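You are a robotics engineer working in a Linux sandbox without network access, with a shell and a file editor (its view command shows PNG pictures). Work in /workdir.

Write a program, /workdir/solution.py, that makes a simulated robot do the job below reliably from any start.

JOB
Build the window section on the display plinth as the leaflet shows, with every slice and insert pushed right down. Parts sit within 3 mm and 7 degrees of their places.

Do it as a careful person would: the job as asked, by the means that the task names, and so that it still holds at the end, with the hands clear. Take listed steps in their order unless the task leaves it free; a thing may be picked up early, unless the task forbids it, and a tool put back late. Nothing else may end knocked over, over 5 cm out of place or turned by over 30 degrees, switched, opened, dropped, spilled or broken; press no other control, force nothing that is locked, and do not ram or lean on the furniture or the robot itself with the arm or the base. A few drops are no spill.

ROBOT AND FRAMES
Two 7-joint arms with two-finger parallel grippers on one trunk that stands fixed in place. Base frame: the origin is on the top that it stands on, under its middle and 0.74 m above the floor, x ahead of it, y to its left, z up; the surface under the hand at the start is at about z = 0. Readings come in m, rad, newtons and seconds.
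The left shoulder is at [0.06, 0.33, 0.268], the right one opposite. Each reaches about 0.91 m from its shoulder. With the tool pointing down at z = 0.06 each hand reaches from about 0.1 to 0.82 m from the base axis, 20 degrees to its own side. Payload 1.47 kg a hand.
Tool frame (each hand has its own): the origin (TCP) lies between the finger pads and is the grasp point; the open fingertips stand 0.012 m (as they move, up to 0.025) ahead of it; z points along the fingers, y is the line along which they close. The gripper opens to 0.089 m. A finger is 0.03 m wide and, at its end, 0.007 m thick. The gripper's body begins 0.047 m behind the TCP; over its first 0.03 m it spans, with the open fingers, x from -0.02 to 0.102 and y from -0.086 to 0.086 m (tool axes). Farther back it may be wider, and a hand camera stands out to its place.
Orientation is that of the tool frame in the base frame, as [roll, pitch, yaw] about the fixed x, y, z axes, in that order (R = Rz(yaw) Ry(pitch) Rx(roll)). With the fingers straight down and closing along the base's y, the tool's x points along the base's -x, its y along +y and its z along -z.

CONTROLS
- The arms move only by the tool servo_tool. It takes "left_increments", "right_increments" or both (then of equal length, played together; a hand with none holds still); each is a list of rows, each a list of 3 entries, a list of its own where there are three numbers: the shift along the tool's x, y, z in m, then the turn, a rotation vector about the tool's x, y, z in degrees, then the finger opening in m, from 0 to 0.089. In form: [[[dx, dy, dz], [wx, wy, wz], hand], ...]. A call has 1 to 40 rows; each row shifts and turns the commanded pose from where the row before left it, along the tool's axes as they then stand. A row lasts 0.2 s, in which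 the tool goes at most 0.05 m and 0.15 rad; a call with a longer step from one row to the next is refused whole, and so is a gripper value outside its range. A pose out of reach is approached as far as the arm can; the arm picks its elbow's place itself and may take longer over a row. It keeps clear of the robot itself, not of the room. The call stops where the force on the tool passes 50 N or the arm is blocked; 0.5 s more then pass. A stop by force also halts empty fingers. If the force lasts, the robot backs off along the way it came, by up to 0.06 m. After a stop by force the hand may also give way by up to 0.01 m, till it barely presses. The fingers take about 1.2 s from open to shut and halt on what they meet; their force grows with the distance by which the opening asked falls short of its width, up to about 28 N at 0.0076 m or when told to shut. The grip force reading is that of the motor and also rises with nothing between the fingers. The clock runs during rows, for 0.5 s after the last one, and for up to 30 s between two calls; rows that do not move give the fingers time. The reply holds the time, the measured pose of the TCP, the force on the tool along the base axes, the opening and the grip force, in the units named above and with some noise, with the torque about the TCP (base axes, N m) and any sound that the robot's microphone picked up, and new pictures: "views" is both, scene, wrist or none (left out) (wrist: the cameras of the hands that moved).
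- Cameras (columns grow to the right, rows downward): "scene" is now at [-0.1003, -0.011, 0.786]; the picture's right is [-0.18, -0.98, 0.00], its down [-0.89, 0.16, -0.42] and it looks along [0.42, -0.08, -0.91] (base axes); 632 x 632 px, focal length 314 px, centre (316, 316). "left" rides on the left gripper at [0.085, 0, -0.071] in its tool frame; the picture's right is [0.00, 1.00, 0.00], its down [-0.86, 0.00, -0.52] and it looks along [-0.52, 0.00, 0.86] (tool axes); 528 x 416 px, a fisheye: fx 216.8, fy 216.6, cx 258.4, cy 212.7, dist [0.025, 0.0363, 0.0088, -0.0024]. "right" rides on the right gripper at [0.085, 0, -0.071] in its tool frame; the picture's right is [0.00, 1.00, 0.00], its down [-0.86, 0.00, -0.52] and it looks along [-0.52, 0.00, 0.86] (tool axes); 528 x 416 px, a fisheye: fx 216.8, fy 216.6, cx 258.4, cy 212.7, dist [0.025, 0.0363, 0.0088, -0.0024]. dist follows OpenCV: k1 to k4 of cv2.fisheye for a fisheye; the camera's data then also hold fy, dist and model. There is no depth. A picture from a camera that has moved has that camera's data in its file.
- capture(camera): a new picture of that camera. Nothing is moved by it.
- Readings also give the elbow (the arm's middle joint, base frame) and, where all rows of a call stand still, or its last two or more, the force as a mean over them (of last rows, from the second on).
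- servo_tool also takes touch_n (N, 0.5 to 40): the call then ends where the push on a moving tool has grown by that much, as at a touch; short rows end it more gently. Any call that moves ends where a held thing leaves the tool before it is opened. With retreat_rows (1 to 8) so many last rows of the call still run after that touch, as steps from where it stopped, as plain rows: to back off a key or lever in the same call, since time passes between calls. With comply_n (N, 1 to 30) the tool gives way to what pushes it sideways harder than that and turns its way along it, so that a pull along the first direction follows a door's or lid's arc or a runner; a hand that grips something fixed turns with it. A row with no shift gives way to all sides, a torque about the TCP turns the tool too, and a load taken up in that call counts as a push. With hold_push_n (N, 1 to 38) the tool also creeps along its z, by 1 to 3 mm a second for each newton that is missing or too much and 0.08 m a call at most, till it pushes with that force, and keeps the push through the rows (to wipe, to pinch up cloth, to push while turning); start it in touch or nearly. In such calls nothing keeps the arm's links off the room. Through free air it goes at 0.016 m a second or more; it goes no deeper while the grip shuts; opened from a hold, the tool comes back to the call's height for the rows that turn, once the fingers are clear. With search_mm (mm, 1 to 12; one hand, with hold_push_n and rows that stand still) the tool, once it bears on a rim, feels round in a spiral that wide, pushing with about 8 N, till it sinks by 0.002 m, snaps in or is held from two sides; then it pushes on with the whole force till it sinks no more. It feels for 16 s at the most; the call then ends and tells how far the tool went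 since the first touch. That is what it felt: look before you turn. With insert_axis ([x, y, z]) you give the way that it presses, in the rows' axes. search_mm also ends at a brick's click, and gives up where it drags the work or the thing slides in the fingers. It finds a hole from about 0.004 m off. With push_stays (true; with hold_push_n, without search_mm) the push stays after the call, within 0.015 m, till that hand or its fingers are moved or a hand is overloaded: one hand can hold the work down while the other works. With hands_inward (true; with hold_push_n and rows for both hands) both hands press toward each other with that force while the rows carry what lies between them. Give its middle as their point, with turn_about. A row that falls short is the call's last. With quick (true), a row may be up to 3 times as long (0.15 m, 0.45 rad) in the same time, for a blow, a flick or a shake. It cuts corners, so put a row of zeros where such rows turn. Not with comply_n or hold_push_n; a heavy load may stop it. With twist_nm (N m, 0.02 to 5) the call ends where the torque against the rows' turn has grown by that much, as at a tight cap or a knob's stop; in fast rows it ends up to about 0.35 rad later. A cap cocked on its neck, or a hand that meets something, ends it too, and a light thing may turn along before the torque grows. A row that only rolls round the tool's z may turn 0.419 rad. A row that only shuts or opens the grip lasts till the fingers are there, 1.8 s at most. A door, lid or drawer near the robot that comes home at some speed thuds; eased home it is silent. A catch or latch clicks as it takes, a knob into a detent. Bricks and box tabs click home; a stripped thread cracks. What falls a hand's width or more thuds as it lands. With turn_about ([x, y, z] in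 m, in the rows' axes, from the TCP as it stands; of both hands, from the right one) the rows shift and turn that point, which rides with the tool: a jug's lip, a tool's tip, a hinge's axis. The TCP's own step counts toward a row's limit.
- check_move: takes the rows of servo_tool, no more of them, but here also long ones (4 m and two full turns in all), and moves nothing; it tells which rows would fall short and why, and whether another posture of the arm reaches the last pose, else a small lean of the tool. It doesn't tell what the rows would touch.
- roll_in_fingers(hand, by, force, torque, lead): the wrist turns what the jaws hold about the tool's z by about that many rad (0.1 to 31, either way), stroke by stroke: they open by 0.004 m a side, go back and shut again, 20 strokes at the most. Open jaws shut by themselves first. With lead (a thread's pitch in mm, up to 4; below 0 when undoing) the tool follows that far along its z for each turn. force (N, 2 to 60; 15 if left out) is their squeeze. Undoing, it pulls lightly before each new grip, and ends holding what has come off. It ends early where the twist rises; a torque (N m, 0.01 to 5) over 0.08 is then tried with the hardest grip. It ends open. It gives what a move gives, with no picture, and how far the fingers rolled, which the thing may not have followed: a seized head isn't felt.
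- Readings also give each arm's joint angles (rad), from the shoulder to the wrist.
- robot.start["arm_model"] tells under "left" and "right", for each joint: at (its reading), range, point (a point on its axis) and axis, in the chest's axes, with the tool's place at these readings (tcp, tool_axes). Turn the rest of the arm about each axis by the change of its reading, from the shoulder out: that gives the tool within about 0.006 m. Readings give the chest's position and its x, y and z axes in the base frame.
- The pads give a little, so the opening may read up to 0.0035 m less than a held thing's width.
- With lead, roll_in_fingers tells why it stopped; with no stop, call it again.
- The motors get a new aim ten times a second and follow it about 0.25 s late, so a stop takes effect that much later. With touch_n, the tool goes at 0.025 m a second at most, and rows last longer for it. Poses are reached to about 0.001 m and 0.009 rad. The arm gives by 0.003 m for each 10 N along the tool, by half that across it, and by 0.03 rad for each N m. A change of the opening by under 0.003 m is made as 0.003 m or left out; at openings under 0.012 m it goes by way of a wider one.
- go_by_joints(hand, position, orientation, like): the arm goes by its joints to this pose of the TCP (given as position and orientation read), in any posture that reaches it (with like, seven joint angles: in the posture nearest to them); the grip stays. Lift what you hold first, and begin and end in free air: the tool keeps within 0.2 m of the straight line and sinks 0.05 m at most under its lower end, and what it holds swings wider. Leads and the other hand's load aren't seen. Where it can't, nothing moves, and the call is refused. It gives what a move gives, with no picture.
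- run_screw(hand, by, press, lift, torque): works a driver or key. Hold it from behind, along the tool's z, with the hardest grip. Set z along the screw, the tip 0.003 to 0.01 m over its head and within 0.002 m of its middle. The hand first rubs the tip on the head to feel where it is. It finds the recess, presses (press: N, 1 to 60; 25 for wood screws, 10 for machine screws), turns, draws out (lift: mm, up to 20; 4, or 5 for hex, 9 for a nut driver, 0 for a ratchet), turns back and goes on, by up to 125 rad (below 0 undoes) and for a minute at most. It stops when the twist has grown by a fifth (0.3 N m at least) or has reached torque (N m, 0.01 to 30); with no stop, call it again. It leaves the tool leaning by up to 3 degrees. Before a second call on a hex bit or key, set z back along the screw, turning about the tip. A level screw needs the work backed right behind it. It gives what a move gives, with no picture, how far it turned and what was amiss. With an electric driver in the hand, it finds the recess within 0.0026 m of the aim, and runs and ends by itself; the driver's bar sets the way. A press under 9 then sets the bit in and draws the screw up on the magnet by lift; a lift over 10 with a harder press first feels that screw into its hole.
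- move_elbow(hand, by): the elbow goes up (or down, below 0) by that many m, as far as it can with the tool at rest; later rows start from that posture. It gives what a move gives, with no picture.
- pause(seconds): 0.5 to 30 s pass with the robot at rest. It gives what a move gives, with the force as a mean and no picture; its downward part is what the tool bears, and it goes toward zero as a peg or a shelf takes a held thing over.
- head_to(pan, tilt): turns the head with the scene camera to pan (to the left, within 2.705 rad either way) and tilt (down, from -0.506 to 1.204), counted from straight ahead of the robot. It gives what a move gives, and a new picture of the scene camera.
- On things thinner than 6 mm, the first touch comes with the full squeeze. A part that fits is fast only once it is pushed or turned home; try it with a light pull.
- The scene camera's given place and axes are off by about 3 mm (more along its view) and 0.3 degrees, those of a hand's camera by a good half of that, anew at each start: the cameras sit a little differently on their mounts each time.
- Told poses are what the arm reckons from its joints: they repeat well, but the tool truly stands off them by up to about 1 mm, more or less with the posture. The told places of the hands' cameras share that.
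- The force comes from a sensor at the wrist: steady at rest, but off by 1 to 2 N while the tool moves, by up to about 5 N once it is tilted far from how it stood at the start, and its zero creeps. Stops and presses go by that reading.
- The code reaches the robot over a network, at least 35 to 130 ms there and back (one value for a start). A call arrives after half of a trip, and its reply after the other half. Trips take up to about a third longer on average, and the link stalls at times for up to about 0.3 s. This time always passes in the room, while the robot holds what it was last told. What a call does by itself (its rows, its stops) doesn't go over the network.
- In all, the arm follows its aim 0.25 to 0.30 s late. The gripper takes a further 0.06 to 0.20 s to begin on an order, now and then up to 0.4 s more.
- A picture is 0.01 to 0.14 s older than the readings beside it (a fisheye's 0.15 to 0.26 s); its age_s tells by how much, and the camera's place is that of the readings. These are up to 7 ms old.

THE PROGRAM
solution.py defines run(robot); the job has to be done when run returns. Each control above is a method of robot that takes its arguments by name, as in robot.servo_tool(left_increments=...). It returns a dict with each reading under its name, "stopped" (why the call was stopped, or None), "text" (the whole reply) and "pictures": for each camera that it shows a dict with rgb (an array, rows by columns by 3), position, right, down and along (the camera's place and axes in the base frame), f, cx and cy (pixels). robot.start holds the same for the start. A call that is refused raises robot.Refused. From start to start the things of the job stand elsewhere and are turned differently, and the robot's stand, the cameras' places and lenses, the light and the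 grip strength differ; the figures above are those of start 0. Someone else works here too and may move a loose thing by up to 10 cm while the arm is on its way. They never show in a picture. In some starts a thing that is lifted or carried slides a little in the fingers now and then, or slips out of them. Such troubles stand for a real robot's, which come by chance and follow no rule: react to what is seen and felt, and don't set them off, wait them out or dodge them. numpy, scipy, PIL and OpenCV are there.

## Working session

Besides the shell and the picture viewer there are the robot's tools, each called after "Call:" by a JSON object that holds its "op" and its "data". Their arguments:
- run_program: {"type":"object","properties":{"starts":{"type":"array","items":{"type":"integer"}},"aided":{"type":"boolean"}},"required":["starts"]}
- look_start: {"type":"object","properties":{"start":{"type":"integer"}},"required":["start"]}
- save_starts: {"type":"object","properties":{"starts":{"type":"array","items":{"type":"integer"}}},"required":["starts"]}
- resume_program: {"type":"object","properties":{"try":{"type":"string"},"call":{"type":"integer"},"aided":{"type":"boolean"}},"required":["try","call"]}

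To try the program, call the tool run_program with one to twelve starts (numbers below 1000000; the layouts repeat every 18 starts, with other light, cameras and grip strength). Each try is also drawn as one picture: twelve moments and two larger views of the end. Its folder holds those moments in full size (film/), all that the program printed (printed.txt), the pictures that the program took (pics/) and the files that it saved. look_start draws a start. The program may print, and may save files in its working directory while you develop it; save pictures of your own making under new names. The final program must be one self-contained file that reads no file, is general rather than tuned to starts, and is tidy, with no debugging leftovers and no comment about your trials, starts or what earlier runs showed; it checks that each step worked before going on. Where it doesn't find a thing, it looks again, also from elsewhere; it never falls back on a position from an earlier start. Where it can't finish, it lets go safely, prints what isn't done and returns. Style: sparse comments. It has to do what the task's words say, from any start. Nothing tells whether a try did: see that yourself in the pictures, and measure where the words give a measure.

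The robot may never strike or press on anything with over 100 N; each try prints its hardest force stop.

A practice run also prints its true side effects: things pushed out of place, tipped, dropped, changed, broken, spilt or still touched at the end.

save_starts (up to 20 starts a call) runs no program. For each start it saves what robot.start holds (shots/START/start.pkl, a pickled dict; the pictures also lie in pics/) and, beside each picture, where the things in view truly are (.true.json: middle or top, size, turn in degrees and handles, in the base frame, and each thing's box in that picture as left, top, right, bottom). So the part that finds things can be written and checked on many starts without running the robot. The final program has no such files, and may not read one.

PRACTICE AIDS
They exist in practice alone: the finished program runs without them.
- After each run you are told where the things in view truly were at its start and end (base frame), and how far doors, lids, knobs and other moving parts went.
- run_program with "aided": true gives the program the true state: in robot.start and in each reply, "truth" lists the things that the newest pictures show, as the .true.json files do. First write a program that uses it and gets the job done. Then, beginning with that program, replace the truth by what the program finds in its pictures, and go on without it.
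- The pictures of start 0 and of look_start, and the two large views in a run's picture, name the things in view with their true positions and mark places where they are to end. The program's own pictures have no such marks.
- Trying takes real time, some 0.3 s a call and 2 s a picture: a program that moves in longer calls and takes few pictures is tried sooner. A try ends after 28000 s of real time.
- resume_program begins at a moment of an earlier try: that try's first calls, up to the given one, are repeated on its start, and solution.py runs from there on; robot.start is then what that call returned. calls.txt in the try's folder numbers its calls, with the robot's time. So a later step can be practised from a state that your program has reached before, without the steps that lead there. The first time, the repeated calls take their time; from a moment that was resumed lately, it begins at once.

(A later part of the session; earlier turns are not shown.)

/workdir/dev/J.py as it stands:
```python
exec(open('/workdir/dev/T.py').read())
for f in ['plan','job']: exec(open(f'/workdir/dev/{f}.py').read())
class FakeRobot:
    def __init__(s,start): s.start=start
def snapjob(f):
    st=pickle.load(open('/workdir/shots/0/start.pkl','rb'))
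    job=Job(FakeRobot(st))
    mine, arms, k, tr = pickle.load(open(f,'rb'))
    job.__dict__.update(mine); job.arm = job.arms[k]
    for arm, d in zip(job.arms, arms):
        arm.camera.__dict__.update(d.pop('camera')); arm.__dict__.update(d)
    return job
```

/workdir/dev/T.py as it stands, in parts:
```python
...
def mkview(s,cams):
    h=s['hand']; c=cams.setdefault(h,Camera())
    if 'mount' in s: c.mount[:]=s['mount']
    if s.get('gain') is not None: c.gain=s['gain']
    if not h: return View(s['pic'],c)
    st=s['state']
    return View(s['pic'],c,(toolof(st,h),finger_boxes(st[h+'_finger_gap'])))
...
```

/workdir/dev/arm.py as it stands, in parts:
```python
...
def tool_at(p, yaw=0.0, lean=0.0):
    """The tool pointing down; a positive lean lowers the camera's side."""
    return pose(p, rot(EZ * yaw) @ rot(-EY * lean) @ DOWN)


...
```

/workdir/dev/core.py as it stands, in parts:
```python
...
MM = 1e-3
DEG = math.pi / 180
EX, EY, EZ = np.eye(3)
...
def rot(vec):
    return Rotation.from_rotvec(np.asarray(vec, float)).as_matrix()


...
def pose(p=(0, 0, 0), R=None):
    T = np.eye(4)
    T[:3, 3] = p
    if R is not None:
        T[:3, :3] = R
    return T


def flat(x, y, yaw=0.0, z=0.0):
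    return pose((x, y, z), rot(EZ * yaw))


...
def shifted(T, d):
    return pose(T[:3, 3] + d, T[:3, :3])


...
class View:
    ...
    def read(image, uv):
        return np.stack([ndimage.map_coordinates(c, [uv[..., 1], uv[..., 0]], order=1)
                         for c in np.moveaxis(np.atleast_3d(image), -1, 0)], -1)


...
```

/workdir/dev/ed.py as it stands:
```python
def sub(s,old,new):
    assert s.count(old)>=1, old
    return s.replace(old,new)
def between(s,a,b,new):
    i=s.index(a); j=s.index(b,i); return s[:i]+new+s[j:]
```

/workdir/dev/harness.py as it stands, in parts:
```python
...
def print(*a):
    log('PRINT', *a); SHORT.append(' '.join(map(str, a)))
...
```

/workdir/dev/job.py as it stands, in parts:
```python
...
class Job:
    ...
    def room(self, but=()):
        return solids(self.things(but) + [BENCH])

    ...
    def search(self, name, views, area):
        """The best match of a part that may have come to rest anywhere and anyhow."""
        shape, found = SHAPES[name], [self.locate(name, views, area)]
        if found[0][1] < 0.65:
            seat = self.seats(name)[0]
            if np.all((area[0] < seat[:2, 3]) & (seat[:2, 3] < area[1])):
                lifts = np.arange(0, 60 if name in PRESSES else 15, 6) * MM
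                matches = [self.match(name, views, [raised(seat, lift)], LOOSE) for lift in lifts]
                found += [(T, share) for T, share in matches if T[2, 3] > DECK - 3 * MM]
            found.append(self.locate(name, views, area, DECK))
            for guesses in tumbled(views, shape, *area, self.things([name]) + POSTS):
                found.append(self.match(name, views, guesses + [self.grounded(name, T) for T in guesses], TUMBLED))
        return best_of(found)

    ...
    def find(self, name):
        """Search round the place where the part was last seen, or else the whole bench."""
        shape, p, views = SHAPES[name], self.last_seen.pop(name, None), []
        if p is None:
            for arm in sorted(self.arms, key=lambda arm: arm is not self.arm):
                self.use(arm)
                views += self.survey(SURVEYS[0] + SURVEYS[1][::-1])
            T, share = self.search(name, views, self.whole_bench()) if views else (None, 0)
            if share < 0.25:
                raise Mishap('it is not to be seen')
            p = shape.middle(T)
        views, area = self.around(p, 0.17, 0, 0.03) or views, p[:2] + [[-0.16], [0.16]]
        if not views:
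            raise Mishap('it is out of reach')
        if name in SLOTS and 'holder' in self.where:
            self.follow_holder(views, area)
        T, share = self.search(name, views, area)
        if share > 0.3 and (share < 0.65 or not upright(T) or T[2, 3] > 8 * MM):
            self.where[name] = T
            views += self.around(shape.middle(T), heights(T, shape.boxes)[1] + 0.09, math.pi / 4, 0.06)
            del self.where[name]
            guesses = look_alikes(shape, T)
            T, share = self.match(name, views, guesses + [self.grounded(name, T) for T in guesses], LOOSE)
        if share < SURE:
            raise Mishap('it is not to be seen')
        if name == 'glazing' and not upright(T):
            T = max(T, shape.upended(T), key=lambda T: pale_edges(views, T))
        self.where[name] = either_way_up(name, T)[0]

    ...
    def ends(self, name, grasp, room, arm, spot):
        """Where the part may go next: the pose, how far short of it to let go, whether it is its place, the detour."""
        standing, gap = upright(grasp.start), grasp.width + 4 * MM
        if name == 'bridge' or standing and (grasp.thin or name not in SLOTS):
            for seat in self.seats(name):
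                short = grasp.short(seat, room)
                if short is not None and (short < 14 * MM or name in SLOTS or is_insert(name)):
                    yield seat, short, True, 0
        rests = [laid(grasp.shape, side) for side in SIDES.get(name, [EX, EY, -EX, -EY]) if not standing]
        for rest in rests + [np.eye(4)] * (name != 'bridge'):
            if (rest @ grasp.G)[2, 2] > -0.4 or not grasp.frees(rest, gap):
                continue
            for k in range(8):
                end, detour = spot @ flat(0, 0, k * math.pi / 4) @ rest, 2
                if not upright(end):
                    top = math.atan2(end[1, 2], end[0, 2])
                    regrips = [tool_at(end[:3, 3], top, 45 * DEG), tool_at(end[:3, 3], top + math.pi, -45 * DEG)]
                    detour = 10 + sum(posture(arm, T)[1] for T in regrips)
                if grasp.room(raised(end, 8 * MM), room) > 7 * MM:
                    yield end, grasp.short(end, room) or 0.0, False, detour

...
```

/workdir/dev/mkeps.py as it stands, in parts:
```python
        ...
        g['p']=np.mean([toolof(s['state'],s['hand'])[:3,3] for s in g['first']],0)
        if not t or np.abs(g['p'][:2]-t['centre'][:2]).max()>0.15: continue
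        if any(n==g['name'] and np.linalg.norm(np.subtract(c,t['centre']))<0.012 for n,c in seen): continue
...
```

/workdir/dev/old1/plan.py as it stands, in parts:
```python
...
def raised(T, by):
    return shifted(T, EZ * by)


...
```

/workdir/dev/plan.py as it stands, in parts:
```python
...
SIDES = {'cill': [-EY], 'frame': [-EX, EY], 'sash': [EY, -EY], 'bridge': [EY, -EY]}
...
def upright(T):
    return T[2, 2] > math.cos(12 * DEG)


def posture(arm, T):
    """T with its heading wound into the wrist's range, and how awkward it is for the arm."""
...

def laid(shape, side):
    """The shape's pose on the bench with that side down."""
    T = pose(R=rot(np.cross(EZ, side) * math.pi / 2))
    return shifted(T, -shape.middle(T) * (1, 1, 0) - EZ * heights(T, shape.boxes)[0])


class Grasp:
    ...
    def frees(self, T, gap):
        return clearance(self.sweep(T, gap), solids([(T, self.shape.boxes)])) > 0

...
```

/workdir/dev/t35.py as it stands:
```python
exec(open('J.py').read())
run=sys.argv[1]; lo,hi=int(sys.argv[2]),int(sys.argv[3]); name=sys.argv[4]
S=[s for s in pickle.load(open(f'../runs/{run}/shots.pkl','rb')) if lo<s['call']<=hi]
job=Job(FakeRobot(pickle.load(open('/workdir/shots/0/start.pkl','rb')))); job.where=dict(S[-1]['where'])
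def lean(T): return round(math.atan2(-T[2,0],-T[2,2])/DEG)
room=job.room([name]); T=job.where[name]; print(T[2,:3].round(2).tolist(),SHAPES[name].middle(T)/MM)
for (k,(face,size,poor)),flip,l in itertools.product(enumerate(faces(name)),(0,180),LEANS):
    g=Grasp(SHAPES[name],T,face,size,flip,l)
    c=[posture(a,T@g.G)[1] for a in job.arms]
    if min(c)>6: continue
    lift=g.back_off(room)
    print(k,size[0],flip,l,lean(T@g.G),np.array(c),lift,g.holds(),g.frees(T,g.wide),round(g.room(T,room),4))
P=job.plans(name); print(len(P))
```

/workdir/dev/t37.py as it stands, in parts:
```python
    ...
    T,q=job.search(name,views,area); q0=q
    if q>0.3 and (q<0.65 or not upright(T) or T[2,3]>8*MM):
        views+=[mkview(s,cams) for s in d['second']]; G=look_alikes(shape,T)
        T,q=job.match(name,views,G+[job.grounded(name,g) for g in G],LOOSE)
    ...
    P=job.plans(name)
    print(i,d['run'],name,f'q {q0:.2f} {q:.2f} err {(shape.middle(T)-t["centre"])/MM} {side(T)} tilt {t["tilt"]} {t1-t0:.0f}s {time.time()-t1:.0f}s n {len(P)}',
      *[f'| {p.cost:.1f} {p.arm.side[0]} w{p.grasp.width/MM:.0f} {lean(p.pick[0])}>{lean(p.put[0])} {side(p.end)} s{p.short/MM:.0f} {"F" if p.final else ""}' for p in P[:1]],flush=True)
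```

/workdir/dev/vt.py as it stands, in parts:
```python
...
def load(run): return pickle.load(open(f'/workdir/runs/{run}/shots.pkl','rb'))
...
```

Call:
{"op": "run_program", "data": {"starts": [52,49,55,61,63,64], "aided": true}}

```text
start 52: the program ran to its end; ended at 548 s after 316 calls; force stops 0; side effects: none; picture: runs/039_start52/film.png
truly, at the start (base frame, m): cill slice middle [0.43, 0.155, 0.02], turned -92.0 degrees; frame slice middle [0.193, -0.301, 0.025], turned 104.0 degrees; sash slice middle [0.345, 0.313, 0.03], turned -125.0 degrees; bead slice middle [0.417, -0.439, 0.045], turned -122.0 degrees; glazing slice middle [0.464, -0.302, 0.038], turned 125.0 degrees; square steel insert middle [0.483, -0.4, 0.037], turned 75.0 degrees; wide steel insert middle [0.488, 0.343, 0.042], turned -26.0 degrees; yellow foam insert middle [0.515, 0.022, 0.04], turned 0.0 degrees; green foam insert middle [0.515, -0.02, 0.045], turned 0.0 degrees; blue glazing bridge middle [0.515, -0.06, 0.052], turned -90.0 degrees; display plinth middle [0.36, -0.05, 0.016], turned -90.0 degrees; insert holder middle [0.515, -0.02, 0.011], turned -90.0 degrees; leaflet middle [0.668, 0.039, 0.133], turned -87.0 degrees
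truly, at the end (base frame, m): cill slice middle [0.368, 0.045, 0.038], turned -90.0 degrees; frame slice middle [0.338, -0.009, 0.043], turned -90.0 degrees; sash slice middle [0.323, -0.059, 0.048], turned -90.0 degrees; bead slice middle [0.417, -0.439, 0.045], turned -122.0 degrees; glazing slice middle [0.464, -0.302, 0.038], turned 125.0 degrees; square steel insert middle [0.483, -0.4, 0.037], turned 75.0 degrees; yellow foam insert middle [0.515, 0.022, 0.04], turned 0.0 degrees; green foam insert middle [0.515, -0.02, 0.045], turned 0.0 degrees; blue glazing bridge middle [0.515, -0.06, 0.052], turned -90.0 degrees; display plinth middle [0.36, -0.05, 0.016], turned -90.0 degrees; insert holder middle [0.515, -0.02, 0.011], turned -90.0 degrees; leaflet middle [0.668, 0.039, 0.133], turned -87.0 degrees
FORCED cill; cill: it slipped out of the fingers; FORCED frame; frame: it slipped out of the fingers; frame: the carry was cut short; FORCED sash; sash: the carry was cut short; sash: the carry was cut short | built 3 real 876

start 49: the program ran to its end; ended at 838 s after 384 calls; force stops 0; side effects: none; picture: runs/039_start49/film.png
truly, at the start (base frame, m): cill slice middle [0.461, 0.074, 0.02], turned 106.0 degrees; frame slice middle [0.235, -0.357, 0.025], turned -164.0 degrees; sash slice middle [0.198, 0.132, 0.03], turned 70.0 degrees; bead slice middle [0.45, -0.509, 0.045], turned -96.0 degrees; glazing slice middle [0.409, -0.352, 0.038], turned -134.0 degrees; square steel insert middle [0.493, -0.317, 0.037], turned 27.0 degrees; wide steel insert middle [0.482, 0.254, 0.042], turned -79.0 degrees; yellow foam insert middle [0.536, -0.159, 0.04], turned -15.0 degrees; green foam insert middle [0.525, -0.2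, 0.045], turned -15.0 degrees; blue glazing bridge middle [0.515, -0.238, 0.052], turned -105.0 degrees; display plinth middle [0.36, -0.15, 0.016], turned -90.0 degrees; insert holder middle [0.525, -0.2, 0.011], turned -105.0 degrees; leaflet middle [0.707, -0.219, 0.133], turned -85.0 degrees
truly, at the end (base frame, m): cill slice middle [0.368, -0.055, 0.038], turned -90.0 degrees; frame slice middle [0.241, -0.349, 0.028], turned -119.0 degrees; sash slice middle [0.198, 0.132, 0.03], turned 70.0 degrees; bead slice middle [0.45, -0.509, 0.045], turned -96.0 degrees; glazing slice middle [0.409, -0.352, 0.038], turned -134.0 degrees; square steel insert middle [0.493, -0.317, 0.037], turned 27.0 degrees; wide steel insert middle [0.482, 0.254, 0.042], turned -79.0 degrees; yellow foam insert middle [0.536, -0.159, 0.04], turned -15.0 degrees; green foam insert middle [0.525, -0.2, 0.045], turned -15.0 degrees; blue glazing bridge middle [0.515, -0.238, 0.052], turned -105.0 degrees; display plinth middle [0.36, -0.15, 0.016], turned -90.0 degrees; insert holder middle [0.525, -0.2, 0.011], turned -105.0 degrees
FORCED cill; cill: the carry was cut short; cill: it is not where it was; FORCED frame; frame: the carry was cut short; frame: no arm can take it; frame: no arm can take it; frame: no arm can take it; frame: no arm can take it; frame: no arm can take it; frame: no arm can take it; Stopped: the frame could not be fitted | built 1 real 1721

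start 55: the program ran to its end; ended at 1455 s after 889 calls; force stops 0; side effects: none; picture: runs/039_start55/film.png
truly, at the start (base frame, m): cill slice middle [0.313, 0.069, 0.02], turned -54.0 degrees; frame slice middle [0.231, -0.336, 0.025], turned 17.0 degrees; sash slice middle [0.344, 0.197, 0.03], turned -162.0 degrees; bead slice middle [0.353, -0.409, 0.045], turned -66.0 degrees; glazing slice middle [0.436, -0.366, 0.038], turned 157.0 degrees; square steel insert middle [0.295, -0.538, 0.037], turned 152.0 degrees; wide steel insert middle [0.378, 0.35, 0.042], turned 65.0 degrees; yellow foam insert middle [0.516, -0.043, 0.04], turned 5.0 degrees; green foam insert middle [0.52, -0.085, 0.045], turned 5.0 degrees; blue glazing bridge middle [0.523, -0.125, 0.052], turned -85.0 degrees; display plinth middle [0.36, -0.15, 0.016], turned -90.0 degrees; insert holder middle [0.52, -0.085, 0.011], turned -85.0 degrees; leaflet middle [0.693, -0.207, 0.133], turned -93.0 degrees
truly, at the end (base frame, m): cill slice middle [0.368, -0.054, 0.038], turned -91.0 degrees; frame slice middle [0.339, -0.109, 0.043], turned -90.0 degrees; sash slice middle [0.461, 0.122, 0.03], turned 135.0 degrees; bead slice middle [0.353, -0.409, 0.045], turned -66.0 degrees; glazing slice middle [0.436, -0.366, 0.038], turned 157.0 degrees; wide steel insert middle [0.378, 0.35, 0.042], turned 65.0 degrees; yellow foam insert middle [0.516, -0.043, 0.04], turned 5.0 degrees; green foam insert middle [0.52, -0.085, 0.045], turned 5.0 degrees; blue glazing bridge middle [0.523, -0.125, 0.052], turned -85.0 degrees; insert holder middle [0.52, -0.085, 0.011], turned -85.0 degrees; display plinth middle [0.36, -0.15, 0.016], turned -90.0 degrees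; leaflet middle [0.693, -0.207, 0.133], turned -93.0 degrees
FORCED cill; cill: it slipped out of the fingers; FORCED frame; frame: the carry was cut short; FORCED sash; sash: the carry was cut short; sash: it is not to be seen; sash: it does not go in; sash: it does not go in; sash: it does not go in; sash: it does not go in; sash: it does not go in; sash: it does not go in; Stopped: the sash could not be fitted | built 2 real 2397

start 61: the program ran to its end; ended at 743 s after 285 calls; force stops 0; side effects: none; picture: runs/039_start61/film.png
truly, at the start (base frame, m): cill slice middle [0.361, 0.108, 0.02], turned -97.0 degrees; frame slice middle [0.253, -0.344, 0.025], turned 114.0 degrees; sash slice middle [0.215, 0.174, 0.03], turned -111.0 degrees; bead slice middle [0.405, -0.411, 0.045], turned -91.0 degrees; glazing slice middle [0.507, -0.242, 0.038], turned 47.0 degrees; square steel insert middle [0.445, -0.481, 0.037], turned 7.0 degrees; wide steel insert middle [0.47, 0.207, 0.042], turned 66.0 degrees; yellow foam insert middle [0.497, -0.077, 0.04], turned 8.0 degrees; green foam insert middle [0.502, -0.119, 0.045], turned 8.0 degrees; blue glazing bridge middle [0.508, -0.158, 0.052], turned -82.0 degrees; display plinth middle [0.31, -0.1, 0.016], turned -90.0 degrees; insert holder middle [0.502, -0.119, 0.011], turned -82.0 degrees; leaflet middle [0.663, -0.151, 0.133], turned -89.0 degrees
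truly, at the end (base frame, m): cill slice middle [0.317, -0.004, 0.038], turned -89.0 degrees; frame slice middle [0.132, -0.082, 0.035], turned -151.0 degrees; sash slice middle [0.215, 0.174, 0.03], turned -111.0 degrees; bead slice middle [0.405, -0.411, 0.045], turned -91.0 degrees; glazing slice middle [0.507, -0.242, 0.038], turned 47.0 degrees; square steel insert middle [0.445, -0.481, 0.037], turned 7.0 degrees; wide steel insert middle [0.47, 0.207, 0.042], turned 66.0 degrees; yellow foam insert middle [0.497, -0.077, 0.04], turned 8.0 degrees; green foam insert middle [0.502, -0.119, 0.045], turned 8.0 degrees; blue glazing bridge middle [0.508, -0.158, 0.052], turned -82.0 degrees; display plinth middle [0.31, -0.1, 0.016], turned -90.0 degrees; insert holder middle [0.502, -0.119, 0.011], turned -82.0 degrees
FORCED cill; cill: it slipped out of the fingers; frame: the lift was cut short; frame: the carry was cut short; frame: no arm can take it; frame: no arm can take it; frame: no arm can take it; frame: no arm can take it; frame: no arm can take it; frame: no arm can take it; Stopped: the frame could not be fitted | built 1 real 1846

start 63: the program ran to its end; ended at 1475 s after 928 calls; force stops 0; side effects: none; picture: runs/039_start63/film.png
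truly, at the start (base frame, m): cill slice middle [0.442, 0.223, 0.02], turned -63.0 degrees; frame slice middle [0.339, -0.285, 0.025], turned 129.0 degrees; sash slice middle [0.232, 0.272, 0.03], turned 162.0 degrees; bead slice middle [0.283, -0.37, 0.045], turned -52.0 degrees; glazing slice middle [0.51, -0.254, 0.038], turned -45.0 degrees; square steel insert middle [0.46, -0.369, 0.037], turned 95.0 degrees; wide steel insert middle [0.575, 0.232, 0.042], turned -100.0 degrees; yellow foam insert middle [0.515, 0.022, 0.04], turned 0.0 degrees; green foam insert middle [0.515, -0.02, 0.045], turned 0.0 degrees; blue glazing bridge middle [0.515, -0.06, 0.052], turned -90.0 degrees; display plinth middle [0.36, -0.05, 0.016], turned -90.0 degrees; insert holder middle [0.515, -0.02, 0.011], turned -90.0 degrees; leaflet middle [0.684, -0.109, 0.133], turned -97.0 degrees
truly, at the end (base frame, m): cill slice middle [0.368, 0.046, 0.038], turned -91.0 degrees; frame slice middle [0.339, -0.008, 0.043], turned -90.0 degrees; sash slice middle [0.323, -0.059, 0.048], turned -90.0 degrees; bead slice middle [0.283, -0.37, 0.045], turned -52.0 degrees; glazing slice middle [0.51, -0.254, 0.038], turned -45.0 degrees; square steel insert middle [0.46, -0.369, 0.037], turned 95.0 degrees; yellow foam insert middle [0.515, 0.022, 0.04], turned 0.0 degrees; green foam insert middle [0.515, -0.02, 0.045], turned 0.0 degrees; blue glazing bridge middle [0.515, -0.06, 0.052], turned -90.0 degrees; display plinth middle [0.36, -0.05, 0.016], turned -90.0 degrees; insert holder middle [0.515, -0.02, 0.011], turned -90.0 degrees; leaflet middle [0.684, -0.109, 0.133], turned -97.0 degrees
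FORCED cill; cill: it slipped out of the fingers; FORCED frame; frame: the carry was cut short; FORCED sash; sash: the carry was cut short; sash: it does not go in; sash: the lift was cut short; sash: it does not go in; sash: it does not go in; sash: it does not go in; sash: it does not go in | built 3 real 2117

start 64: the program ran to its end; ended at 423 s after 238 calls; force stops 0; side effects: none; picture: runs/039_start64/film.png
truly, at the start (base frame, m): cill slice middle [0.333, 0.126, 0.02], turned -63.0 degrees; frame slice middle [0.408, -0.373, 0.025], turned 92.0 degrees; sash slice middle [0.247, 0.285, 0.03], turned 14.0 degrees; bead slice middle [0.378, -0.483, 0.045], turned -84.0 degrees; glazing slice middle [0.453, -0.245, 0.038], turned 28.0 degrees; square steel insert middle [0.295, -0.501, 0.037], turned 29.0 degrees; wide steel insert middle [0.472, 0.277, 0.042], turned -122.0 degrees; yellow foam insert middle [0.465, -0.028, 0.04], turned 0.0 degrees; green foam insert middle [0.465, -0.07, 0.045], turned 0.0 degrees; blue glazing bridge middle [0.465, -0.11, 0.052], turned -90.0 degrees; leaflet middle [0.64, -0.166, 0.133], turned -81.0 degrees; insert holder middle [0.465, -0.07, 0.011], turned -90.0 degrees; display plinth middle [0.31, -0.1, 0.016], turned -90.0 degrees
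truly, at the end (base frame, m): cill slice middle [0.317, -0.004, 0.038], turned -90.0 degrees; frame slice middle [0.288, -0.059, 0.043], turned -90.0 degrees; sash slice middle [0.273, -0.109, 0.048], turned -90.0 degrees; bead slice middle [0.378, -0.483, 0.045], turned -84.0 degrees; glazing slice middle [0.453, -0.245, 0.038], turned 28.0 degrees; square steel insert middle [0.295, -0.501, 0.037], turned 29.0 degrees; wide steel insert middle [0.472, 0.277, 0.042], turned -122.0 degrees; yellow foam insert middle [0.465, -0.028, 0.04], turned 0.0 degrees; green foam insert middle [0.465, -0.07, 0.045], turned 0.0 degrees; blue glazing bridge middle [0.465, -0.11, 0.052], turned -90.0 degrees; display plinth middle [0.31, -0.1, 0.016], turned -90.0 degrees; insert holder middle [0.465, -0.07, 0.011], turned -90.0 degrees; leaflet middle [0.64, -0.166, 0.133], turned -81.0 degrees
FORCED frame; frame: the carry was cut short; FORCED sash; sash: the carry was cut short | built 3 real 584
```

```bash
cd /workdir/dev; for r in 49 61; do echo == $r; grep -v "locate\|no go" ../runs/039_start$r/log.txt | grep -A12 "frame: the carry" | cut -c1-200 | head -14; done; grep -c . ../v/t37b.txt; awk '{for(i=1;i<=NF;i++) if($i=="q"){ if ($(i+2)<0.5) print; break}}' ../v/t37b.txt | cut -c1-150;  grep "n 0" ../v/t37b.txt
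```

```text
== 49
[234 396] PRINT frame: the carry was cut short
[247 412]   search frame q 0.77 err [-0.3  1.2 -0.1] yaw 0.8 tilt 90/90
[259 462]   match find frame 7 q 0.73 moved [-0.  -0.1  0.  -0.1 -0.1 -0.1] err [-0.3  1.3 -0.1] yaw 0.5 tilt 90/90
[259 462] PRINT frame: no arm can take it
[272 488]   search frame q 0.79 err [-0.4  1.2  0.1] yaw -0.5 tilt 90/90
[284 537]   match find frame 7 q 0.76 moved [  0.1   0.4  49.7 179.9   0.6  -0.4] err [-0.3  0.8  0.2] yaw 0.3 tilt 90/90
[284 537] PRINT frame: no arm can take it
[297 563]   search frame q 0.77 err [-0.1  1.3 -0.1] yaw 0.1 tilt 90/90
[309 612]   match find frame 7 q 0.77 moved [ 0.1 -0.1  0.  -0.  -0.  -0.1] err [-0.1  1.3 -0.2] yaw 0.0 tilt 90/90
[309 612] PRINT frame: no arm can take it
[322 640]   search frame q 0.80 err [-0.5  1.3 -0.2] yaw -0.5 tilt 90/90
[334 689]   match find frame 7 q 0.77 moved [ -0.    0.5  49.7 179.8   0.8  -0.5] err [-0.4  0.9  0.1] yaw 0.4 tilt 90/90
[334 689] PRINT frame: no arm can take it
== 61
[141 252] PRINT frame: the carry was cut short
[153 270]   search frame q 0.67 err [-0.1 -0.4  0.3] yaw -0.3 tilt 90/90
[165 322]   match find frame 8 q 0.78 moved [-0.3 -0.2  0.1 -0.1  0.4  0.3] err [-0.  -0.2  0.2] yaw 0.1 tilt 90/90
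[165 322] PRINT frame: no arm can take it
[177 354]   search frame q 0.71 err [ 0.  -0.6  0.1] yaw 0.0 tilt 90/90
[189 406]   match find frame 8 q 0.74 moved [0.  0.  0.  0.  0.  0.1] err [ 0.  -0.6  0.2] yaw 0.0 tilt 90/90
[189 406] PRINT frame: no arm can take it
[201 439]   search frame q 0.72 err [ 0.1 -0.5  0.2] yaw 0.1 tilt 90/90
[213 491]   match find frame 8 q 0.75 moved [0. 0. 0. 0. 0. 0.] err [ 0.1 -0.5  0.2] yaw 0.1 tilt 90/90
[213 491] PRINT frame: no arm can take it
[225 524]   search frame q 0.71 err [ 0.  -0.5  0.1] yaw 0.0 tilt 90/90
[237 576]   match find frame 8 q 0.72 moved [0.  0.1 0.  0.  0.  0. ] err [ 0.  -0.5  0.2] yaw 0.1 tilt 90/90
[237 576] PRINT frame: no arm can take it
60
20 031_4 bridge q 0.61 0.62 err [ 0.5  0.2 -0. ] -x tilt 90 8s 1s n 0
```

```bash
cd /workdir/dev; for r in 55 63; do echo == $r; grep -v "locate\|no go" ../runs/039_start$r/log.txt | grep -A400 "FORCED SLIP sash" | grep -v "track\|lever" | cut -c1-170 | head -48; done
```

```text
== 55
[173 319] FORCED SLIP sash [328.2 -47.6 157.4]
[174 321] PRINT sash: the carry was cut short
[186 339]   search sash q 0.23 err [ -8.4 -45.4  15.4] yaw -178.6 tilt 96/90
[186 339] PRINT sash: it is not to be seen
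[236 437]   search sash q 0.78 err [-0.3 -1.  -0.1] yaw -0.1 tilt 90/90
[248 488]   search sash q 0.74 err [0.4 0.2 0.3] yaw 0.3 tilt 90/90
[260 535]   match find sash 8 q 0.73 moved [-0. -0. -0.  0.  0. -0.] err [0.4 0.2 0.3] yaw 0.3 tilt 90/90
[264 553] --- sash left cost 7.6 w 0.066 lean -45->45 yaw 167->225 short 0 final False up 1
[271 570]   match take sash 2 q 0.88 moved [-0.9  0.   0.  -0.5  0.4  0.9] err [ 0.2 -0.5  0.1] yaw -0.2 tilt 91/90
[281 586]   sight sash [0. 0. 0. 0. 0. 0.] q [0.26]
[286 594]    creep 0.4:4 side [-1.3 -0.4] xy [-0.   0.3] gap 66.10
[291 600]   match inspect sash 1 q 0.76 moved [ 0.2 -0.2 -0.   0.   0.  -1. ] err [-1.  -0.7 -0. ] yaw 0.0 tilt 0/0
[294 605]   match inspect sash 2 q 0.82 moved [ 0.1 -0.7 -0.  -0.   0.  -1. ] err [-0.6 -0.5 -0. ] yaw -0.0 tilt 0/0
[298 612] --- sash right cost 0.3 w 0.068 lean -0->0 yaw -226->-90 short 0 final True up 1
[300 618]   match take sash 1 q 0.93 moved [ 0.3 -0.7  0.1  0.  -0.   0.2] err [-0.3  0.3  0.1] yaw 0.2 tilt 0/0
[310 636]   sight sash [-0.5  0.8  0.   0.   0.   0. ] q [0.44]
[316 644]    creep 49.4:7 49.4:11 49.3:15 side [-1.2 -2.8] xy [0.5 0.5] gap 68.00
[320 648]   sight sash [-0.5  0.8  0.   0.   0.   0. ] q [0.35]
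[326 656]    creep 50.1:8 50.0:11 50.0:15 side [-1.9 -2.7] xy [ 0.2 -0.2] gap 68.00
[330 661]   sight sash [-0.5  0.8  0.   0.   0.   0. ] q [0.43]
[338 671]    creep 49.8:8 49.7:11 49.6:15 side [-1.8 -2.6] xy [1.  0.6] gap 68.00
[342 675]   sight sash [-0.5  0.8  0.   0.   0.   0. ] q [0.3]
[349 684]    creep 49.6:8 49.5:12 49.4:16 side [-1.9 -2.5] xy [0.6 0.4] gap 68.00
[353 688]   sight sash [-0.5  0.8  0.   0.   0.   0. ] q [0.39]
[359 697]    creep 49.5:8 49.4:12 49.3:16 side [-2.3 -2.4] xy [-0.   0.2] gap 68.00
[363 701]   sight sash [-0.3  1.   0.  -0.   0.   0.1] q [0.47]
[371 711]    creep 50.1:8 50.0:12 49.9:16 side [-2.2 -2.4] xy [ 0.9 -0.3] gap 68.00
[383 731] PRINT sash: it does not go in
[395 748]   search sash q 0.92 err [0.4 0.7 0. ] yaw -0.2 tilt 0/0
[397 748] --- sash right cost 0.4 w 0.068 lean -0->0 yaw -226->-90 short 0 final True up 1
[399 760]   match take sash 1 q 0.95 moved [ 0.2  0.3  0.1 -0.   0.   0.1] err [0.  0.6 0.1] yaw -0.1 tilt 0/0
[410 779]   sight sash [ 0. -0.  0.  0.  0.  0.] q [0.39]
[417 788]    creep 49.9:8 49.9:12 49.7:14 side [-1.4 -0.6] xy [0.7 0.6] gap 68.00
[421 792]   sight sash [ 0. -0.  0.  0.  0.  0.] q [0.34]
[427 800]    creep 50.1:7 50.1:12 50.3:15 side [-1.8 -2.6] xy [1.  0.1] gap 68.00
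[431 805]   sight sash [ 0. -0.  0.  0.  0.  0.] q [0.42]
[439 815]    creep 49.7:7 49.6:12 49.5:15 side [-2.  -2.4] xy [0.5 0.8] gap 68.00
[443 819]   sight sash [ 0. -0.  0.  0.  0.  0.] q [0.41]
[450 828]    creep 49.7:7 49.8:11 49.7:14 side [-0.2 -2.5] xy [ 0.9 -0.3] gap 68.00
[454 833]   sight sash [-0.1  0.7  0.  -0.  -0.   0. ] q [0.58]
[461 842]    creep 49.7:8 49.6:11 49.5:15 side [-2.  -1.8] xy [0.3 0.2] gap 68.00
[465 846]   sight sash [ 0. -0.  0.  0.  0.  0.] q [0.5]
[472 856]    creep 50.3:7 50.3:11 50.2:15 side [-2.2 -2.8] xy [ 0.5 -0.3] gap 68.00
[483 874] PRINT sash: it does not go in
[495 892]   search sash q 0.89 err [0.6 1.  0.3] yaw -0.2 tilt 0/0
[497 892] --- sash right cost 0.4 w 0.068 lean -0->-0 yaw -226->-90 short 0 final True up 1
[499 904]   match take sash 1 q 0.95 moved [ 0.2  0.2  0.  -0.   0.   0.1] err [0.3 0.9 0.3] yaw -0.1 tilt 0/0
[509 922]   sight sash [ 0. -0.  0.  0.  0.  0.] q [0.46]
== 63
[173 301] FORCED SLIP sash [282.8  75.8 156.8]
[174 302] PRINT sash: the carry was cut short
[186 319]   search sash q 0.67 err [ -49.5 -163.3 -100. ] yaw -46.8 tilt 0/0
[188 319] --- sash left cost 0.4 w 0.068 lean 0->0 yaw 115->270 short 0 final True up 1
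[190 328]   match take sash 1 q 0.60 moved [ 0.   0.3  0.   0.  -0.  -0. ] err [ -49.8 -163.4 -100. ] yaw -46.8 tilt 0/0
[199 344]   sight sash [-0. -0.  0.  0.  0.  0.] q [0.25]
[208 356]    creep 49.1:4 49.0:8 47.9:10 46.7:11 43.4:12 side [-0.3 -4.5] xy [-0.3 -4.3] gap 68.00
[212 360]   sight sash [ 0.   0.2  0.  -0.  -0.   0. ] q [0.42]
[228 382]    creep 43.7:5 42.9:10 42.2:11 39.0:11 35.1:12 32.0:12 26.8:12 22.0:11 17.6:10 13.5:10 9.4:12 8.9:20 side [-2.1 -6.5] xy [-0.2 -4.3] gap 68.00
[232 387]   sight sash [-0.   0.2  0.   0.  -0.   0. ] q [0.6]
[242 400]    creep 9.0:6 8.9:9 8.9:13 side [-0.7 -0.5] xy [ 0.4 -2.9] gap 68.00
[246 406]   sight sash [0.1 0.2 0.  0.  0.  0. ] q [0.56]
[254 417]    creep 9.9:6 9.2:8 8.9:14 side [-1.1 -0.9] xy [ 0.6 -2.8] gap 68.00
[258 422]   sight sash [ 0.   0.1  0.   0.  -0.   0. ] q [0.52]
[267 435]    creep 9.4:6 8.9:9 8.7:15 side [-1.  -1.4] xy [ 0.1 -2.4] gap 68.00
[271 440]   sight sash [ 0.   0.2  0.   0.  -0.   0. ] q [0.54]
[281 453]    creep 8.7:5 8.6:9 8.5:16 side [-1.3  0.6] xy [ 0.5 -1.8] gap 68.00
[293 473] PRINT sash: it does not go in
[305 492]   search sash q 0.64 err [0.3 1.6 0. ] yaw -179.9 tilt 0/180
[317 529]   match find sash 8 q 0.89 moved [  -2.     0.    60.    -0.  -179.9   -0.1] err [ 0.3 -0.5 -0. ] yaw 0.0 tilt 180/180
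[319 529] --- sash left cost 19.8 w 0.066 lean -45->45 yaw 2->45 short 0 final False up 0
[326 558]   match take sash 2 q 0.91 moved [-0.1 -0.1 -0.1  0.1 -0.1  0. ] err [ 0.4 -0.3  0. ] yaw -0.0 tilt 180/180
[330 563]    stop: stopped in row 7 (left hand): the held thing left the tool; the comman z 145.60
[331 566] PRINT sash: the lift was cut short
[343 583]   search sash q 0.67 err [-0.3  1.1 -0. ] yaw -179.7 tilt 0/180
[345 583] --- sash left cost 0.4 w 0.068 lean -0->0 yaw 98->270 short 0 final True up 1
[347 594]   match take sash 1 q 0.68 moved [ 0.1 -0.2  0.   0.   0.   0. ] err [-0.1  1.3  0. ] yaw -179.7 tilt 0/180
[357 612]   sight sash [ 0. -0.  0.  0.  0.  0.] q [0.25]
[367 624]    creep 49.4:4 49.2:8 47.6:10 46.4:11 42.9:12 39.9:13 side [-0.8 -6.4] xy [-1.3 -5. ] gap 68.00
[371 629]   sight sash [-0.2  0.1  0.   0.  -0.   0. ] q [0.45]
[386 650]    creep 39.0:4 38.7:8 37.6:10 36.3:10 32.1:11 28.8:11 25.3:11 22.3:12 15.3:10 11.6:9 8.3:11 8.1:16 side [-0.7 -2.7] xy [-0.3 -3. ] gap 68.00
[390 655]   sight sash [-0.2  0.2  0.   0.  -0.  -0. ] q [0.68]
[399 668]    creep 8.4:4 7.9:8 7.6:14 side [-1.2 -1.4] xy [ 0.8 -2.1] gap 68.00
[403 673]   sight sash [ 0.   0.3  0.   0.  -0.   0. ] q [0.55]
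[413 686]    creep 7.8:5 7.6:10 7.5:14 side [-1.2  0.3] xy [ 1.2 -1.4] gap 68.00
[417 691]   sight sash [ 0. -0.  0.  0.  0.  0.] q [0.52]
[426 704]    creep 14.5:4 13.8:10 13.8:14 side [-1.2 -1.5] xy [ 1.3 -2.4] gap 68.00
[430 708]   sight sash [-0.1  0.3  0.   0.  -0.   0. ] q [0.49]
[440 721]    creep 14.3:5 13.8:8 13.7:14 side [-1.2 -0.2] xy [ 0.7 -1.9] gap 68.00
[453 742] PRINT sash: it does not go in
[465 760]   search sash q 0.65 err [ -4.6  -8.4 -33.1] yaw 165.5 tilt 0/132
[467 760] --- sash left cost 0.4 w 0.068 lean 0->0 yaw 265->90 short 0 final True up 1
[469 767]   match take sash 1 q 0.70 moved [-0.3 -0.5  0.  -0.   0.   0. ] err [ -4.2  -8.7 -33.1] yaw 165.6 tilt 0/132
[479 785]   sight sash [-0.6  0.3  0.  -0.  -0.  -0. ] q [0.73]
[489 798]    creep 49.3:4 49.3:8 48.1:10 47.3:10 44.3:12 41.3:13 side [-1.1 -6. ] xy [-0.7 -5.2] gap 68.00
[493 803]   sight sash [-0.5  0.3  0.   0.  -0.  -0. ] q [0.58]
[505 818]    creep 40.7:4 40.6:7 39.3:10 38.3:10 35.1:11 32.0:12 28.7:12 side [ -0.8 -10. ] xy [-1.3 -5.3] gap 68.00
[509 824]   sight sash [-0.5  0.4  0.  -0.   0.  -0. ] q [0.74]
```

```bash
cd /workdir/dev; grep -v "locate\|no go" ../runs/039_start55/log.txt | grep -A12 "FORCED SLIP frame" | cut -c1-170; python3 t35.py 039_start49 247 259 frame; python3 t35.py 039_start61 153 165 frame
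```

```text
[123 235] FORCED SLIP frame [ 319.7 -252.8  127.8]
[124 236] PRINT frame: the carry was cut short
[136 254]   search frame q 0.75 err [ 0.5  0.4 -0.2] yaw 0.0 tilt 0/180
[138 254] --- frame right cost 0.6 w 0.07 lean 0->-0 yaw -196->-90 short 0 final True up 1
[140 267]   match take frame 1 q 0.79 moved [ 1.2  0.3  0.  -0.  -0.  -0. ] err [-0.7  0.4 -0.2] yaw -0.0 tilt 0/180
[145 274]   track frame slid [-0.1  0.2 -0.1  0.1 -0.4  0.2] q 0.73 err [-0.9  0.9 -0.1] yaw -0.2 tilt 0/180 gap 69.90
[147 280]   track frame slid [ 0.6 -0.6  0.4  0.1  0.   0.1] q 0.78 err [-0.6  0.3 -0.5] yaw -0.5 tilt 1/180 gap 69.90
[149 282]   track frame slid [-0.   0.1 -0.3  0.  -0.  -0. ] q 0.78 err [-0.8  0.4 -0.2] yaw -0.1 tilt 0/180 gap 69.90
[149 282]   sight frame [0. 0. 0. 0. 0. 0.] q [0.0]
[154 290]    lever [0. 0.] limit 12
[155 290]   track frame slid [ 0.  -0.  -0.2  0.  -0.2  0.1] q 0.78 err [-0.3  0.8 -0.3] yaw -0.0 tilt 0/180 gap 69.90
[159 295]   match inspect frame 1 q 0.85 moved [-0.6  0.1 -0.2 -0.1  0.4 -0. ] err [-0.3  1.2 -0.5] yaw -0.1 tilt 0/180
[163 302] --- sash left cost 0.2 w 0.068 lean -0->-0 yaw 18->90 short 0 final True up 1
[-0.94, 0.33, -0.0] [ 240.7 -347.8   27.9]
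0 70 0 45 -45 [3.8 6.3] 0.0 True True 0.0062
0 70 0 60 -30 [2.8 5.3] 0.0 True True 0.0076
0 70 0 75 -15 [1.5 4. ] 0.0 True True 0.0101
0 70 0 90 0 [0.9 3.6] 0.0 True True 0.0134
0 70 180 -90 0 [1.  3.9] 0.0 True True 0.0134
0 70 180 -75 15 [2.  4.6] 0.0 True True 0.0101
0 70 180 -60 30 [4.1 6.7] 0.0 True True 0.0076
0 70 180 -45 45 [4.9 7.5] 0.009000000000000001 True True 0.0014
1 70 0 -90 0 [0.9 3.6] 0.0 True True 0.0134
1 70 0 -75 15 [1.6 4.4] 0.0 True True 0.0087
1 70 0 -60 30 [2.9 6.6] None True True -0.0114
1 70 0 -45 45 [3.3 8.3] None True True -0.0066
1 70 180 30 -60 [3.6 9.9] None True True -0.0273
1 70 180 45 -45 [2.4 7.6] 0.001 True True 0.0015
1 70 180 60 -30 [1.8 5.6] 0.0 True True 0.0077
1 70 180 75 -15 [1.3 4.3] 0.0 True True 0.0102
1 70 180 90 0 [1.  3.9] 0.0 True True 0.0134
0
[-0.0, 1.0, -0.0] [131.9 -82.4  35.3]
2 54 0 30 -60 [6.8 4.2] 0.0 False False 0.0132
2 54 0 45 -45 [3.7 2.1] 0.0 False False 0.0135
2 54 0 60 -30 [2.2 1.8] 0.0 False False 0.0151
2 54 0 75 -15 [1.  0.8] 0.0 False False 0.0177
2 54 0 90 0 [0.1 0.9] 0.0 False False 0.017
2 54 180 -90 0 [0.  1.6] 0.0 False False 0.017
2 54 180 -75 15 [1.2 1.8] 0.0 False False 0.0177
2 54 180 -60 30 [3.3 3.7] 0.0 False False 0.0151
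2 54 180 -45 45 [4.5 3.6] 0.0025 False False 0.0015
3 54 0 -90 0 [0.1 0.9] 0.0 False False 0.018
3 54 0 -75 15 [0.8 2.6] 0.0 False False 0.0177
3 54 0 -60 30 [2.1 4.5] 0.0 False False 0.0129
3 54 0 -45 45 [2.6 5.1] 0.0195 False False 0.0015
3 54 180 30 -60 [2.6 6.9] 0.0 False False 0.0095
3 54 180 45 -45 [1.5 4.8] 0.0 False False 0.0136
3 54 180 60 -30 [0.7 4. ] 0.0 False False 0.0151
3 54 180 75 -15 [0.3 2.9] 0.0 False False 0.0177
3 54 180 90 0 [0.  1.6] 0.0 False False 0.018
4 74 0 30 -60 [6.8 4.5] 0.0 True True 0.0377
4 74 0 45 -45 [3.8 2.3] 0.0 True True 0.0415
4 74 0 60 -30 [2.3 2.1] 0.0 True True 0.043
4 74 0 75 -15 [1.1 1. ] 0.0 True True 0.0456
4 74 0 90 0 [0.1 1.1] 0.0 True True 0.0372
4 74 180 -90 0 [0.  1.8] 0.0 True True 0.0372
4 74 180 -75 15 [1.4 2. ] 0.0 True True 0.0456
4 74 180 -60 30 [3.4 3.9] 0.0 True True 0.043
4 74 180 -45 45 [4.6 3.9] 0.0 True True 0.0237
5 74 0 -90 0 [0.1 1. ] 0.0 True True 0.0372
5 74 0 -75 15 [0.8 2.8] 0.0 True True 0.0342
5 74 0 -60 30 [2.3 4.8] 0.0 True True 0.0351
5 74 0 -45 45 [2.9 5.3] 0.0 True True 0.0068
5 74 180 30 -60 [2.8 7.1] 0.0 True True 0.0333
5 74 180 45 -45 [1.8 5. ] 0.0 True True 0.0338
5 74 180 60 -30 [1.  4.2] 0.0 True True 0.0351
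5 74 180 75 -15 [0.3 3.1] 0.0 True True 0.0342
5 74 180 90 0 [0.  1.7] 0.0 True True 0.0372
0
```

```bash
cd /workdir/dev; python3 - <<'E'
from ed import *
s=open('job.py').read()
s=sub(s,"        if found[0][1] < 0.65:","        if found[0][1] < 0.8:")
s=sub(s,"if share > 0.3 and (share < 0.65 or not upright(T) or T[2, 3] > 8 * MM):","if share > 0.3 and (share < 0.65 or shape.turns == 1 or not upright(T) or T[2, 3] > 8 * MM):")
s=between(s,"        rests = [laid(","                if grasp.room(raised(end, 8 * MM)","""        sides = [] if standing else SIDES.get(name, [EX, EY, -EX, -EY])
        rests = [(rot(np.cross(EZ, side) * math.pi / 2), 10) for side in sides] + [(np.eye(3), 2)] * (name != 'bridge')
        for attitude, penalty in rests + [(grasp.start[:3, :3], 20)] * (not standing):
            rest = resting(grasp.shape, attitude)
            if (rest @ grasp.G)[2, 2] > -0.4 or not grasp.frees(rest, gap):
                continue
            for k in range(8):
                end, detour = spot @ flat(0, 0, k * math.pi / 4) @ rest, penalty
                if not upright(end):
                    top = math.atan2(end[1, 2], end[0, 2])
                    regrips = [tool_at(end[:3, 3], top, 45 * DEG), tool_at(end[:3, 3], top + math.pi, -45 * DEG)]
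                    detour += sum(posture(arm, T)[1] for T in regrips)
""")
open('job.py','w').write(s)
s=open('plan.py').read()
s=between(s,"def laid(shape, side):","    return shifted(T, -shape","""def resting(shape, attitude):
    \"\"\"The shape's pose on the bench, over the origin.\"\"\"
    T = pose(R=attitude)
""")
open('plan.py','w').write(s)
s=open('t37.py').read()
s=s.replace("q<0.65 or not","q<0.65 or shape.turns==1 or not").replace("views+=[mkview(s,cams) for s in d['second']]","views+=[mkview(s,cams) for s in d['second']]")
s=s.replace("tilt {t[\"tilt\"]}","tilt {math.degrees(math.acos(np.clip(T[2,2],-1,1))):.0f}/{t[\"tilt\"]} v{len(views)}")
open('t37.py','w').write(s)
E
python3 t35.py 039_start49 247 259 frame | tail -1; python3 t35.py 039_start61 153 165 frame | tail -1; python3 mkeps.py; cp ../v/t37b.txt ../v/t37old.txt
python3 - <<'E'
import pickle
E=pickle.load(open('/workdir/v/eps.pkl','rb')); print([ (i,e['run'][:11],e['name']) for i,e in enumerate(E) if i>=60])
E
```

```text
150
155
117
[(60, '037_start46', 'cill'), (61, '037_start46', 'frame'), (62, '037_start46', 'sash'), (63, '037_start46', 'square steel'), (64, '037_start46', 'wide steel'), (65, '037_start46', 'wide steel'), (66, '037_start46', 'yellow foam'), (67, '037_start46', 'yellow foam'), (68, '037_start46', 'green foam'), (69, '037_start46', 'green foam'), (70, '037_start46', 'glazing'), (71, '037_start46', 'glazing'), (72, '037_start46', 'glazing'), (73, '037_start46', 'bridge'), (74, '037_start46', 'bead'), (75, '037_start46', 'bead'), (76, '037_start46', 'bead'), (77, '037_start52', 'cill'), (78, '037_start52', 'frame'), (79, '037_start52', 'frame'), (80, '037_start52', 'frame'), (81, '037_start52', 'sash'), (82, '038_start46', 'cill'), (83, '038_start46', 'frame'), (84, '038_start46',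 'sash'), (85, '038_start49', 'cill'), (86, '038_start49', 'cill'), (87, '038_start52', 'cill'), (88, '038_start52', 'cill'), (89, '038_start55', 'cill'), (90, '038_start55', 'cill'), (91, '038_start58', 'cill'), (92, '038_start58', 'frame'), (93, '038_start58', 'sash'), (94, '038_start61', 'cill'), (95, '038_start61', 'cill'), (96, '039_start49', 'cill'), (97, '039_start49', 'frame'), (98, '039_start52', 'cill'), (99, '039_start52', 'frame'), (100, '039_start52', 'frame'), (101, '039_start52', 'sash'), (102, '039_start52', 'sash'), (103, '039_start55', 'cill'), (104, '039_start55', 'sash'), (105, '039_start61', 'cill'), (106, '039_start61', 'frame'), (107, '039_start61', 'frame'), (108, '039_start63', 'cill'), (109, '039_start63', 'frame'), (110, '039_start63', 'sash'), (111, '039_start63', 'sash'), (112, '039_start63', 'sash'), (113, '039_start63', 'sash'), (114, '039_start63', 'sash'), (115, '039_start64', 'frame'), (116, '039_start64', 'sash')]
```

```bash
cd /workdir/dev; sed -i 's/max()>0.15/max()>0.19/' mkeps.py; python3 mkeps.py; N=$(python3 -c "import pickle;print(len(pickle.load(open('/workdir/v/eps.pkl','rb'))))"); (timeout 560 python3 t37.py $(seq $((N-1)) -2 77) > ../v/r1.txt 2>&1 & timeout 560 python3 t37.py $(seq $((N-2)) -2 77) > ../v/r2.txt 2>&1; wait); cat ../v/r1.txt ../v/r2.txt | sort -n | sed 's/_start/_/' | cut -c1-150
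```

```text
118
99 039_52 frame q 0.82 0.86 err [-0.2  0.  -1. ] +z tilt 0/0 v3 10s 2s n 392 | 0.2 r w70 0>0 +z s0 F
101 039_52 sash q 0.74 0.80 err [-1.3 -0.5  0.4] +y tilt 90/90 v8 177s 2s n 329 | 8.8 l w68 -45>45 +z s0 
103 039_55 cill q 0.85 0.83 err [-0.3 -0.1 -0.3] +z tilt 0/0 v8 13s 1s n 392 | 0.1 r w28 0>0 +z s0 F
104 039_55 frame q 0.75 0.89 err [ 0.4  0.5 -0.5] -z tilt 180/180 v4 116s 1s n 316 | 18.6 r w70 45>-45 +x s0 
105 039_55 sash q 0.26 0.26 err [ -2.5 -27.5   2. ] +x tilt 96/90 v4 101s 1s n 245 | 6.4 l w68 -51>45 +z s0 
106 039_61 cill q 0.86 0.89 err [-0.2 -0.4 -0.2] +z tilt 0/0 v8 15s 1s n 319 | 0.1 r w28 0>0 +z s0 F
107 039_61 frame q 0.83 0.83 err [ 0.4  0.1 -0.4] +z tilt 0/0 v3 8s 1s n 348 | 0.2 r w70 0>0 +z s0 F
108 039_61 frame q 0.67 0.78 err [-0.  -0.2  0.2] +y tilt 90/90 v8 321s 1s n 155 | 25.4 r w74 0>0 +y s0 
109 039_63 cill q 0.89 0.90 err [ 0.4 -0.2 -0.3] +z tilt 0/0 v8 25s 1s n 425 | 0.1 l w28 0>0 +z s0 F
110 039_63 frame q 0.86 0.87 err [-0.4 -0.1 -0.6] +z tilt 0/0 v4 13s 2s n 550 | 0.1 r w70 0>0 +z s0 F
111 039_63 sash q 0.55 0.89 err [ 0.3 -0.5 -0. ] -z tilt 180/180 v8 37s 2s n 632 | 19.8 l w66 -45>45 -y s0 
112 039_63 sash q 0.67 0.91 err [ 0.  -0.9  0. ] -z tilt 180/180 v4 33s 2s n 690 | 20.2 l w66 45>-45 -y s0 
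113 039_63 sash q 0.65 0.91 err [ -4.9 -10.4 -33.1] -z tilt 180/132 v4 90s 2s n 761 | 19.7 l w68 -45>45 +y s0 
114 039_63 sash q 0.67 0.92 err [-0.3 -0.2  0. ] -z tilt 180/180 v4 34s 2s n 689 | 20.3 r w66 -45>45 -y s0 
115 039_63 sash q 0.64 0.91 err [-0.  -1.  -0.1] -z tilt 180/180 v8 35s 2s n 660 | 20.8 l w68 -45>45 +y s0 
116 039_64 frame q 0.90 0.90 err [ 0.3  0.2 -0.2] +z tilt 0/0 v4 11s 2s n 437 | 0.1 r w70 0>0 +z s0 F
117 039_64 sash q 0.34 0.85 err [ 0.4 -0.7  0.6] -x tilt 90/90 v8 25s 1s n 201 | 8.9 l w68 30>-60 +z s0 
```

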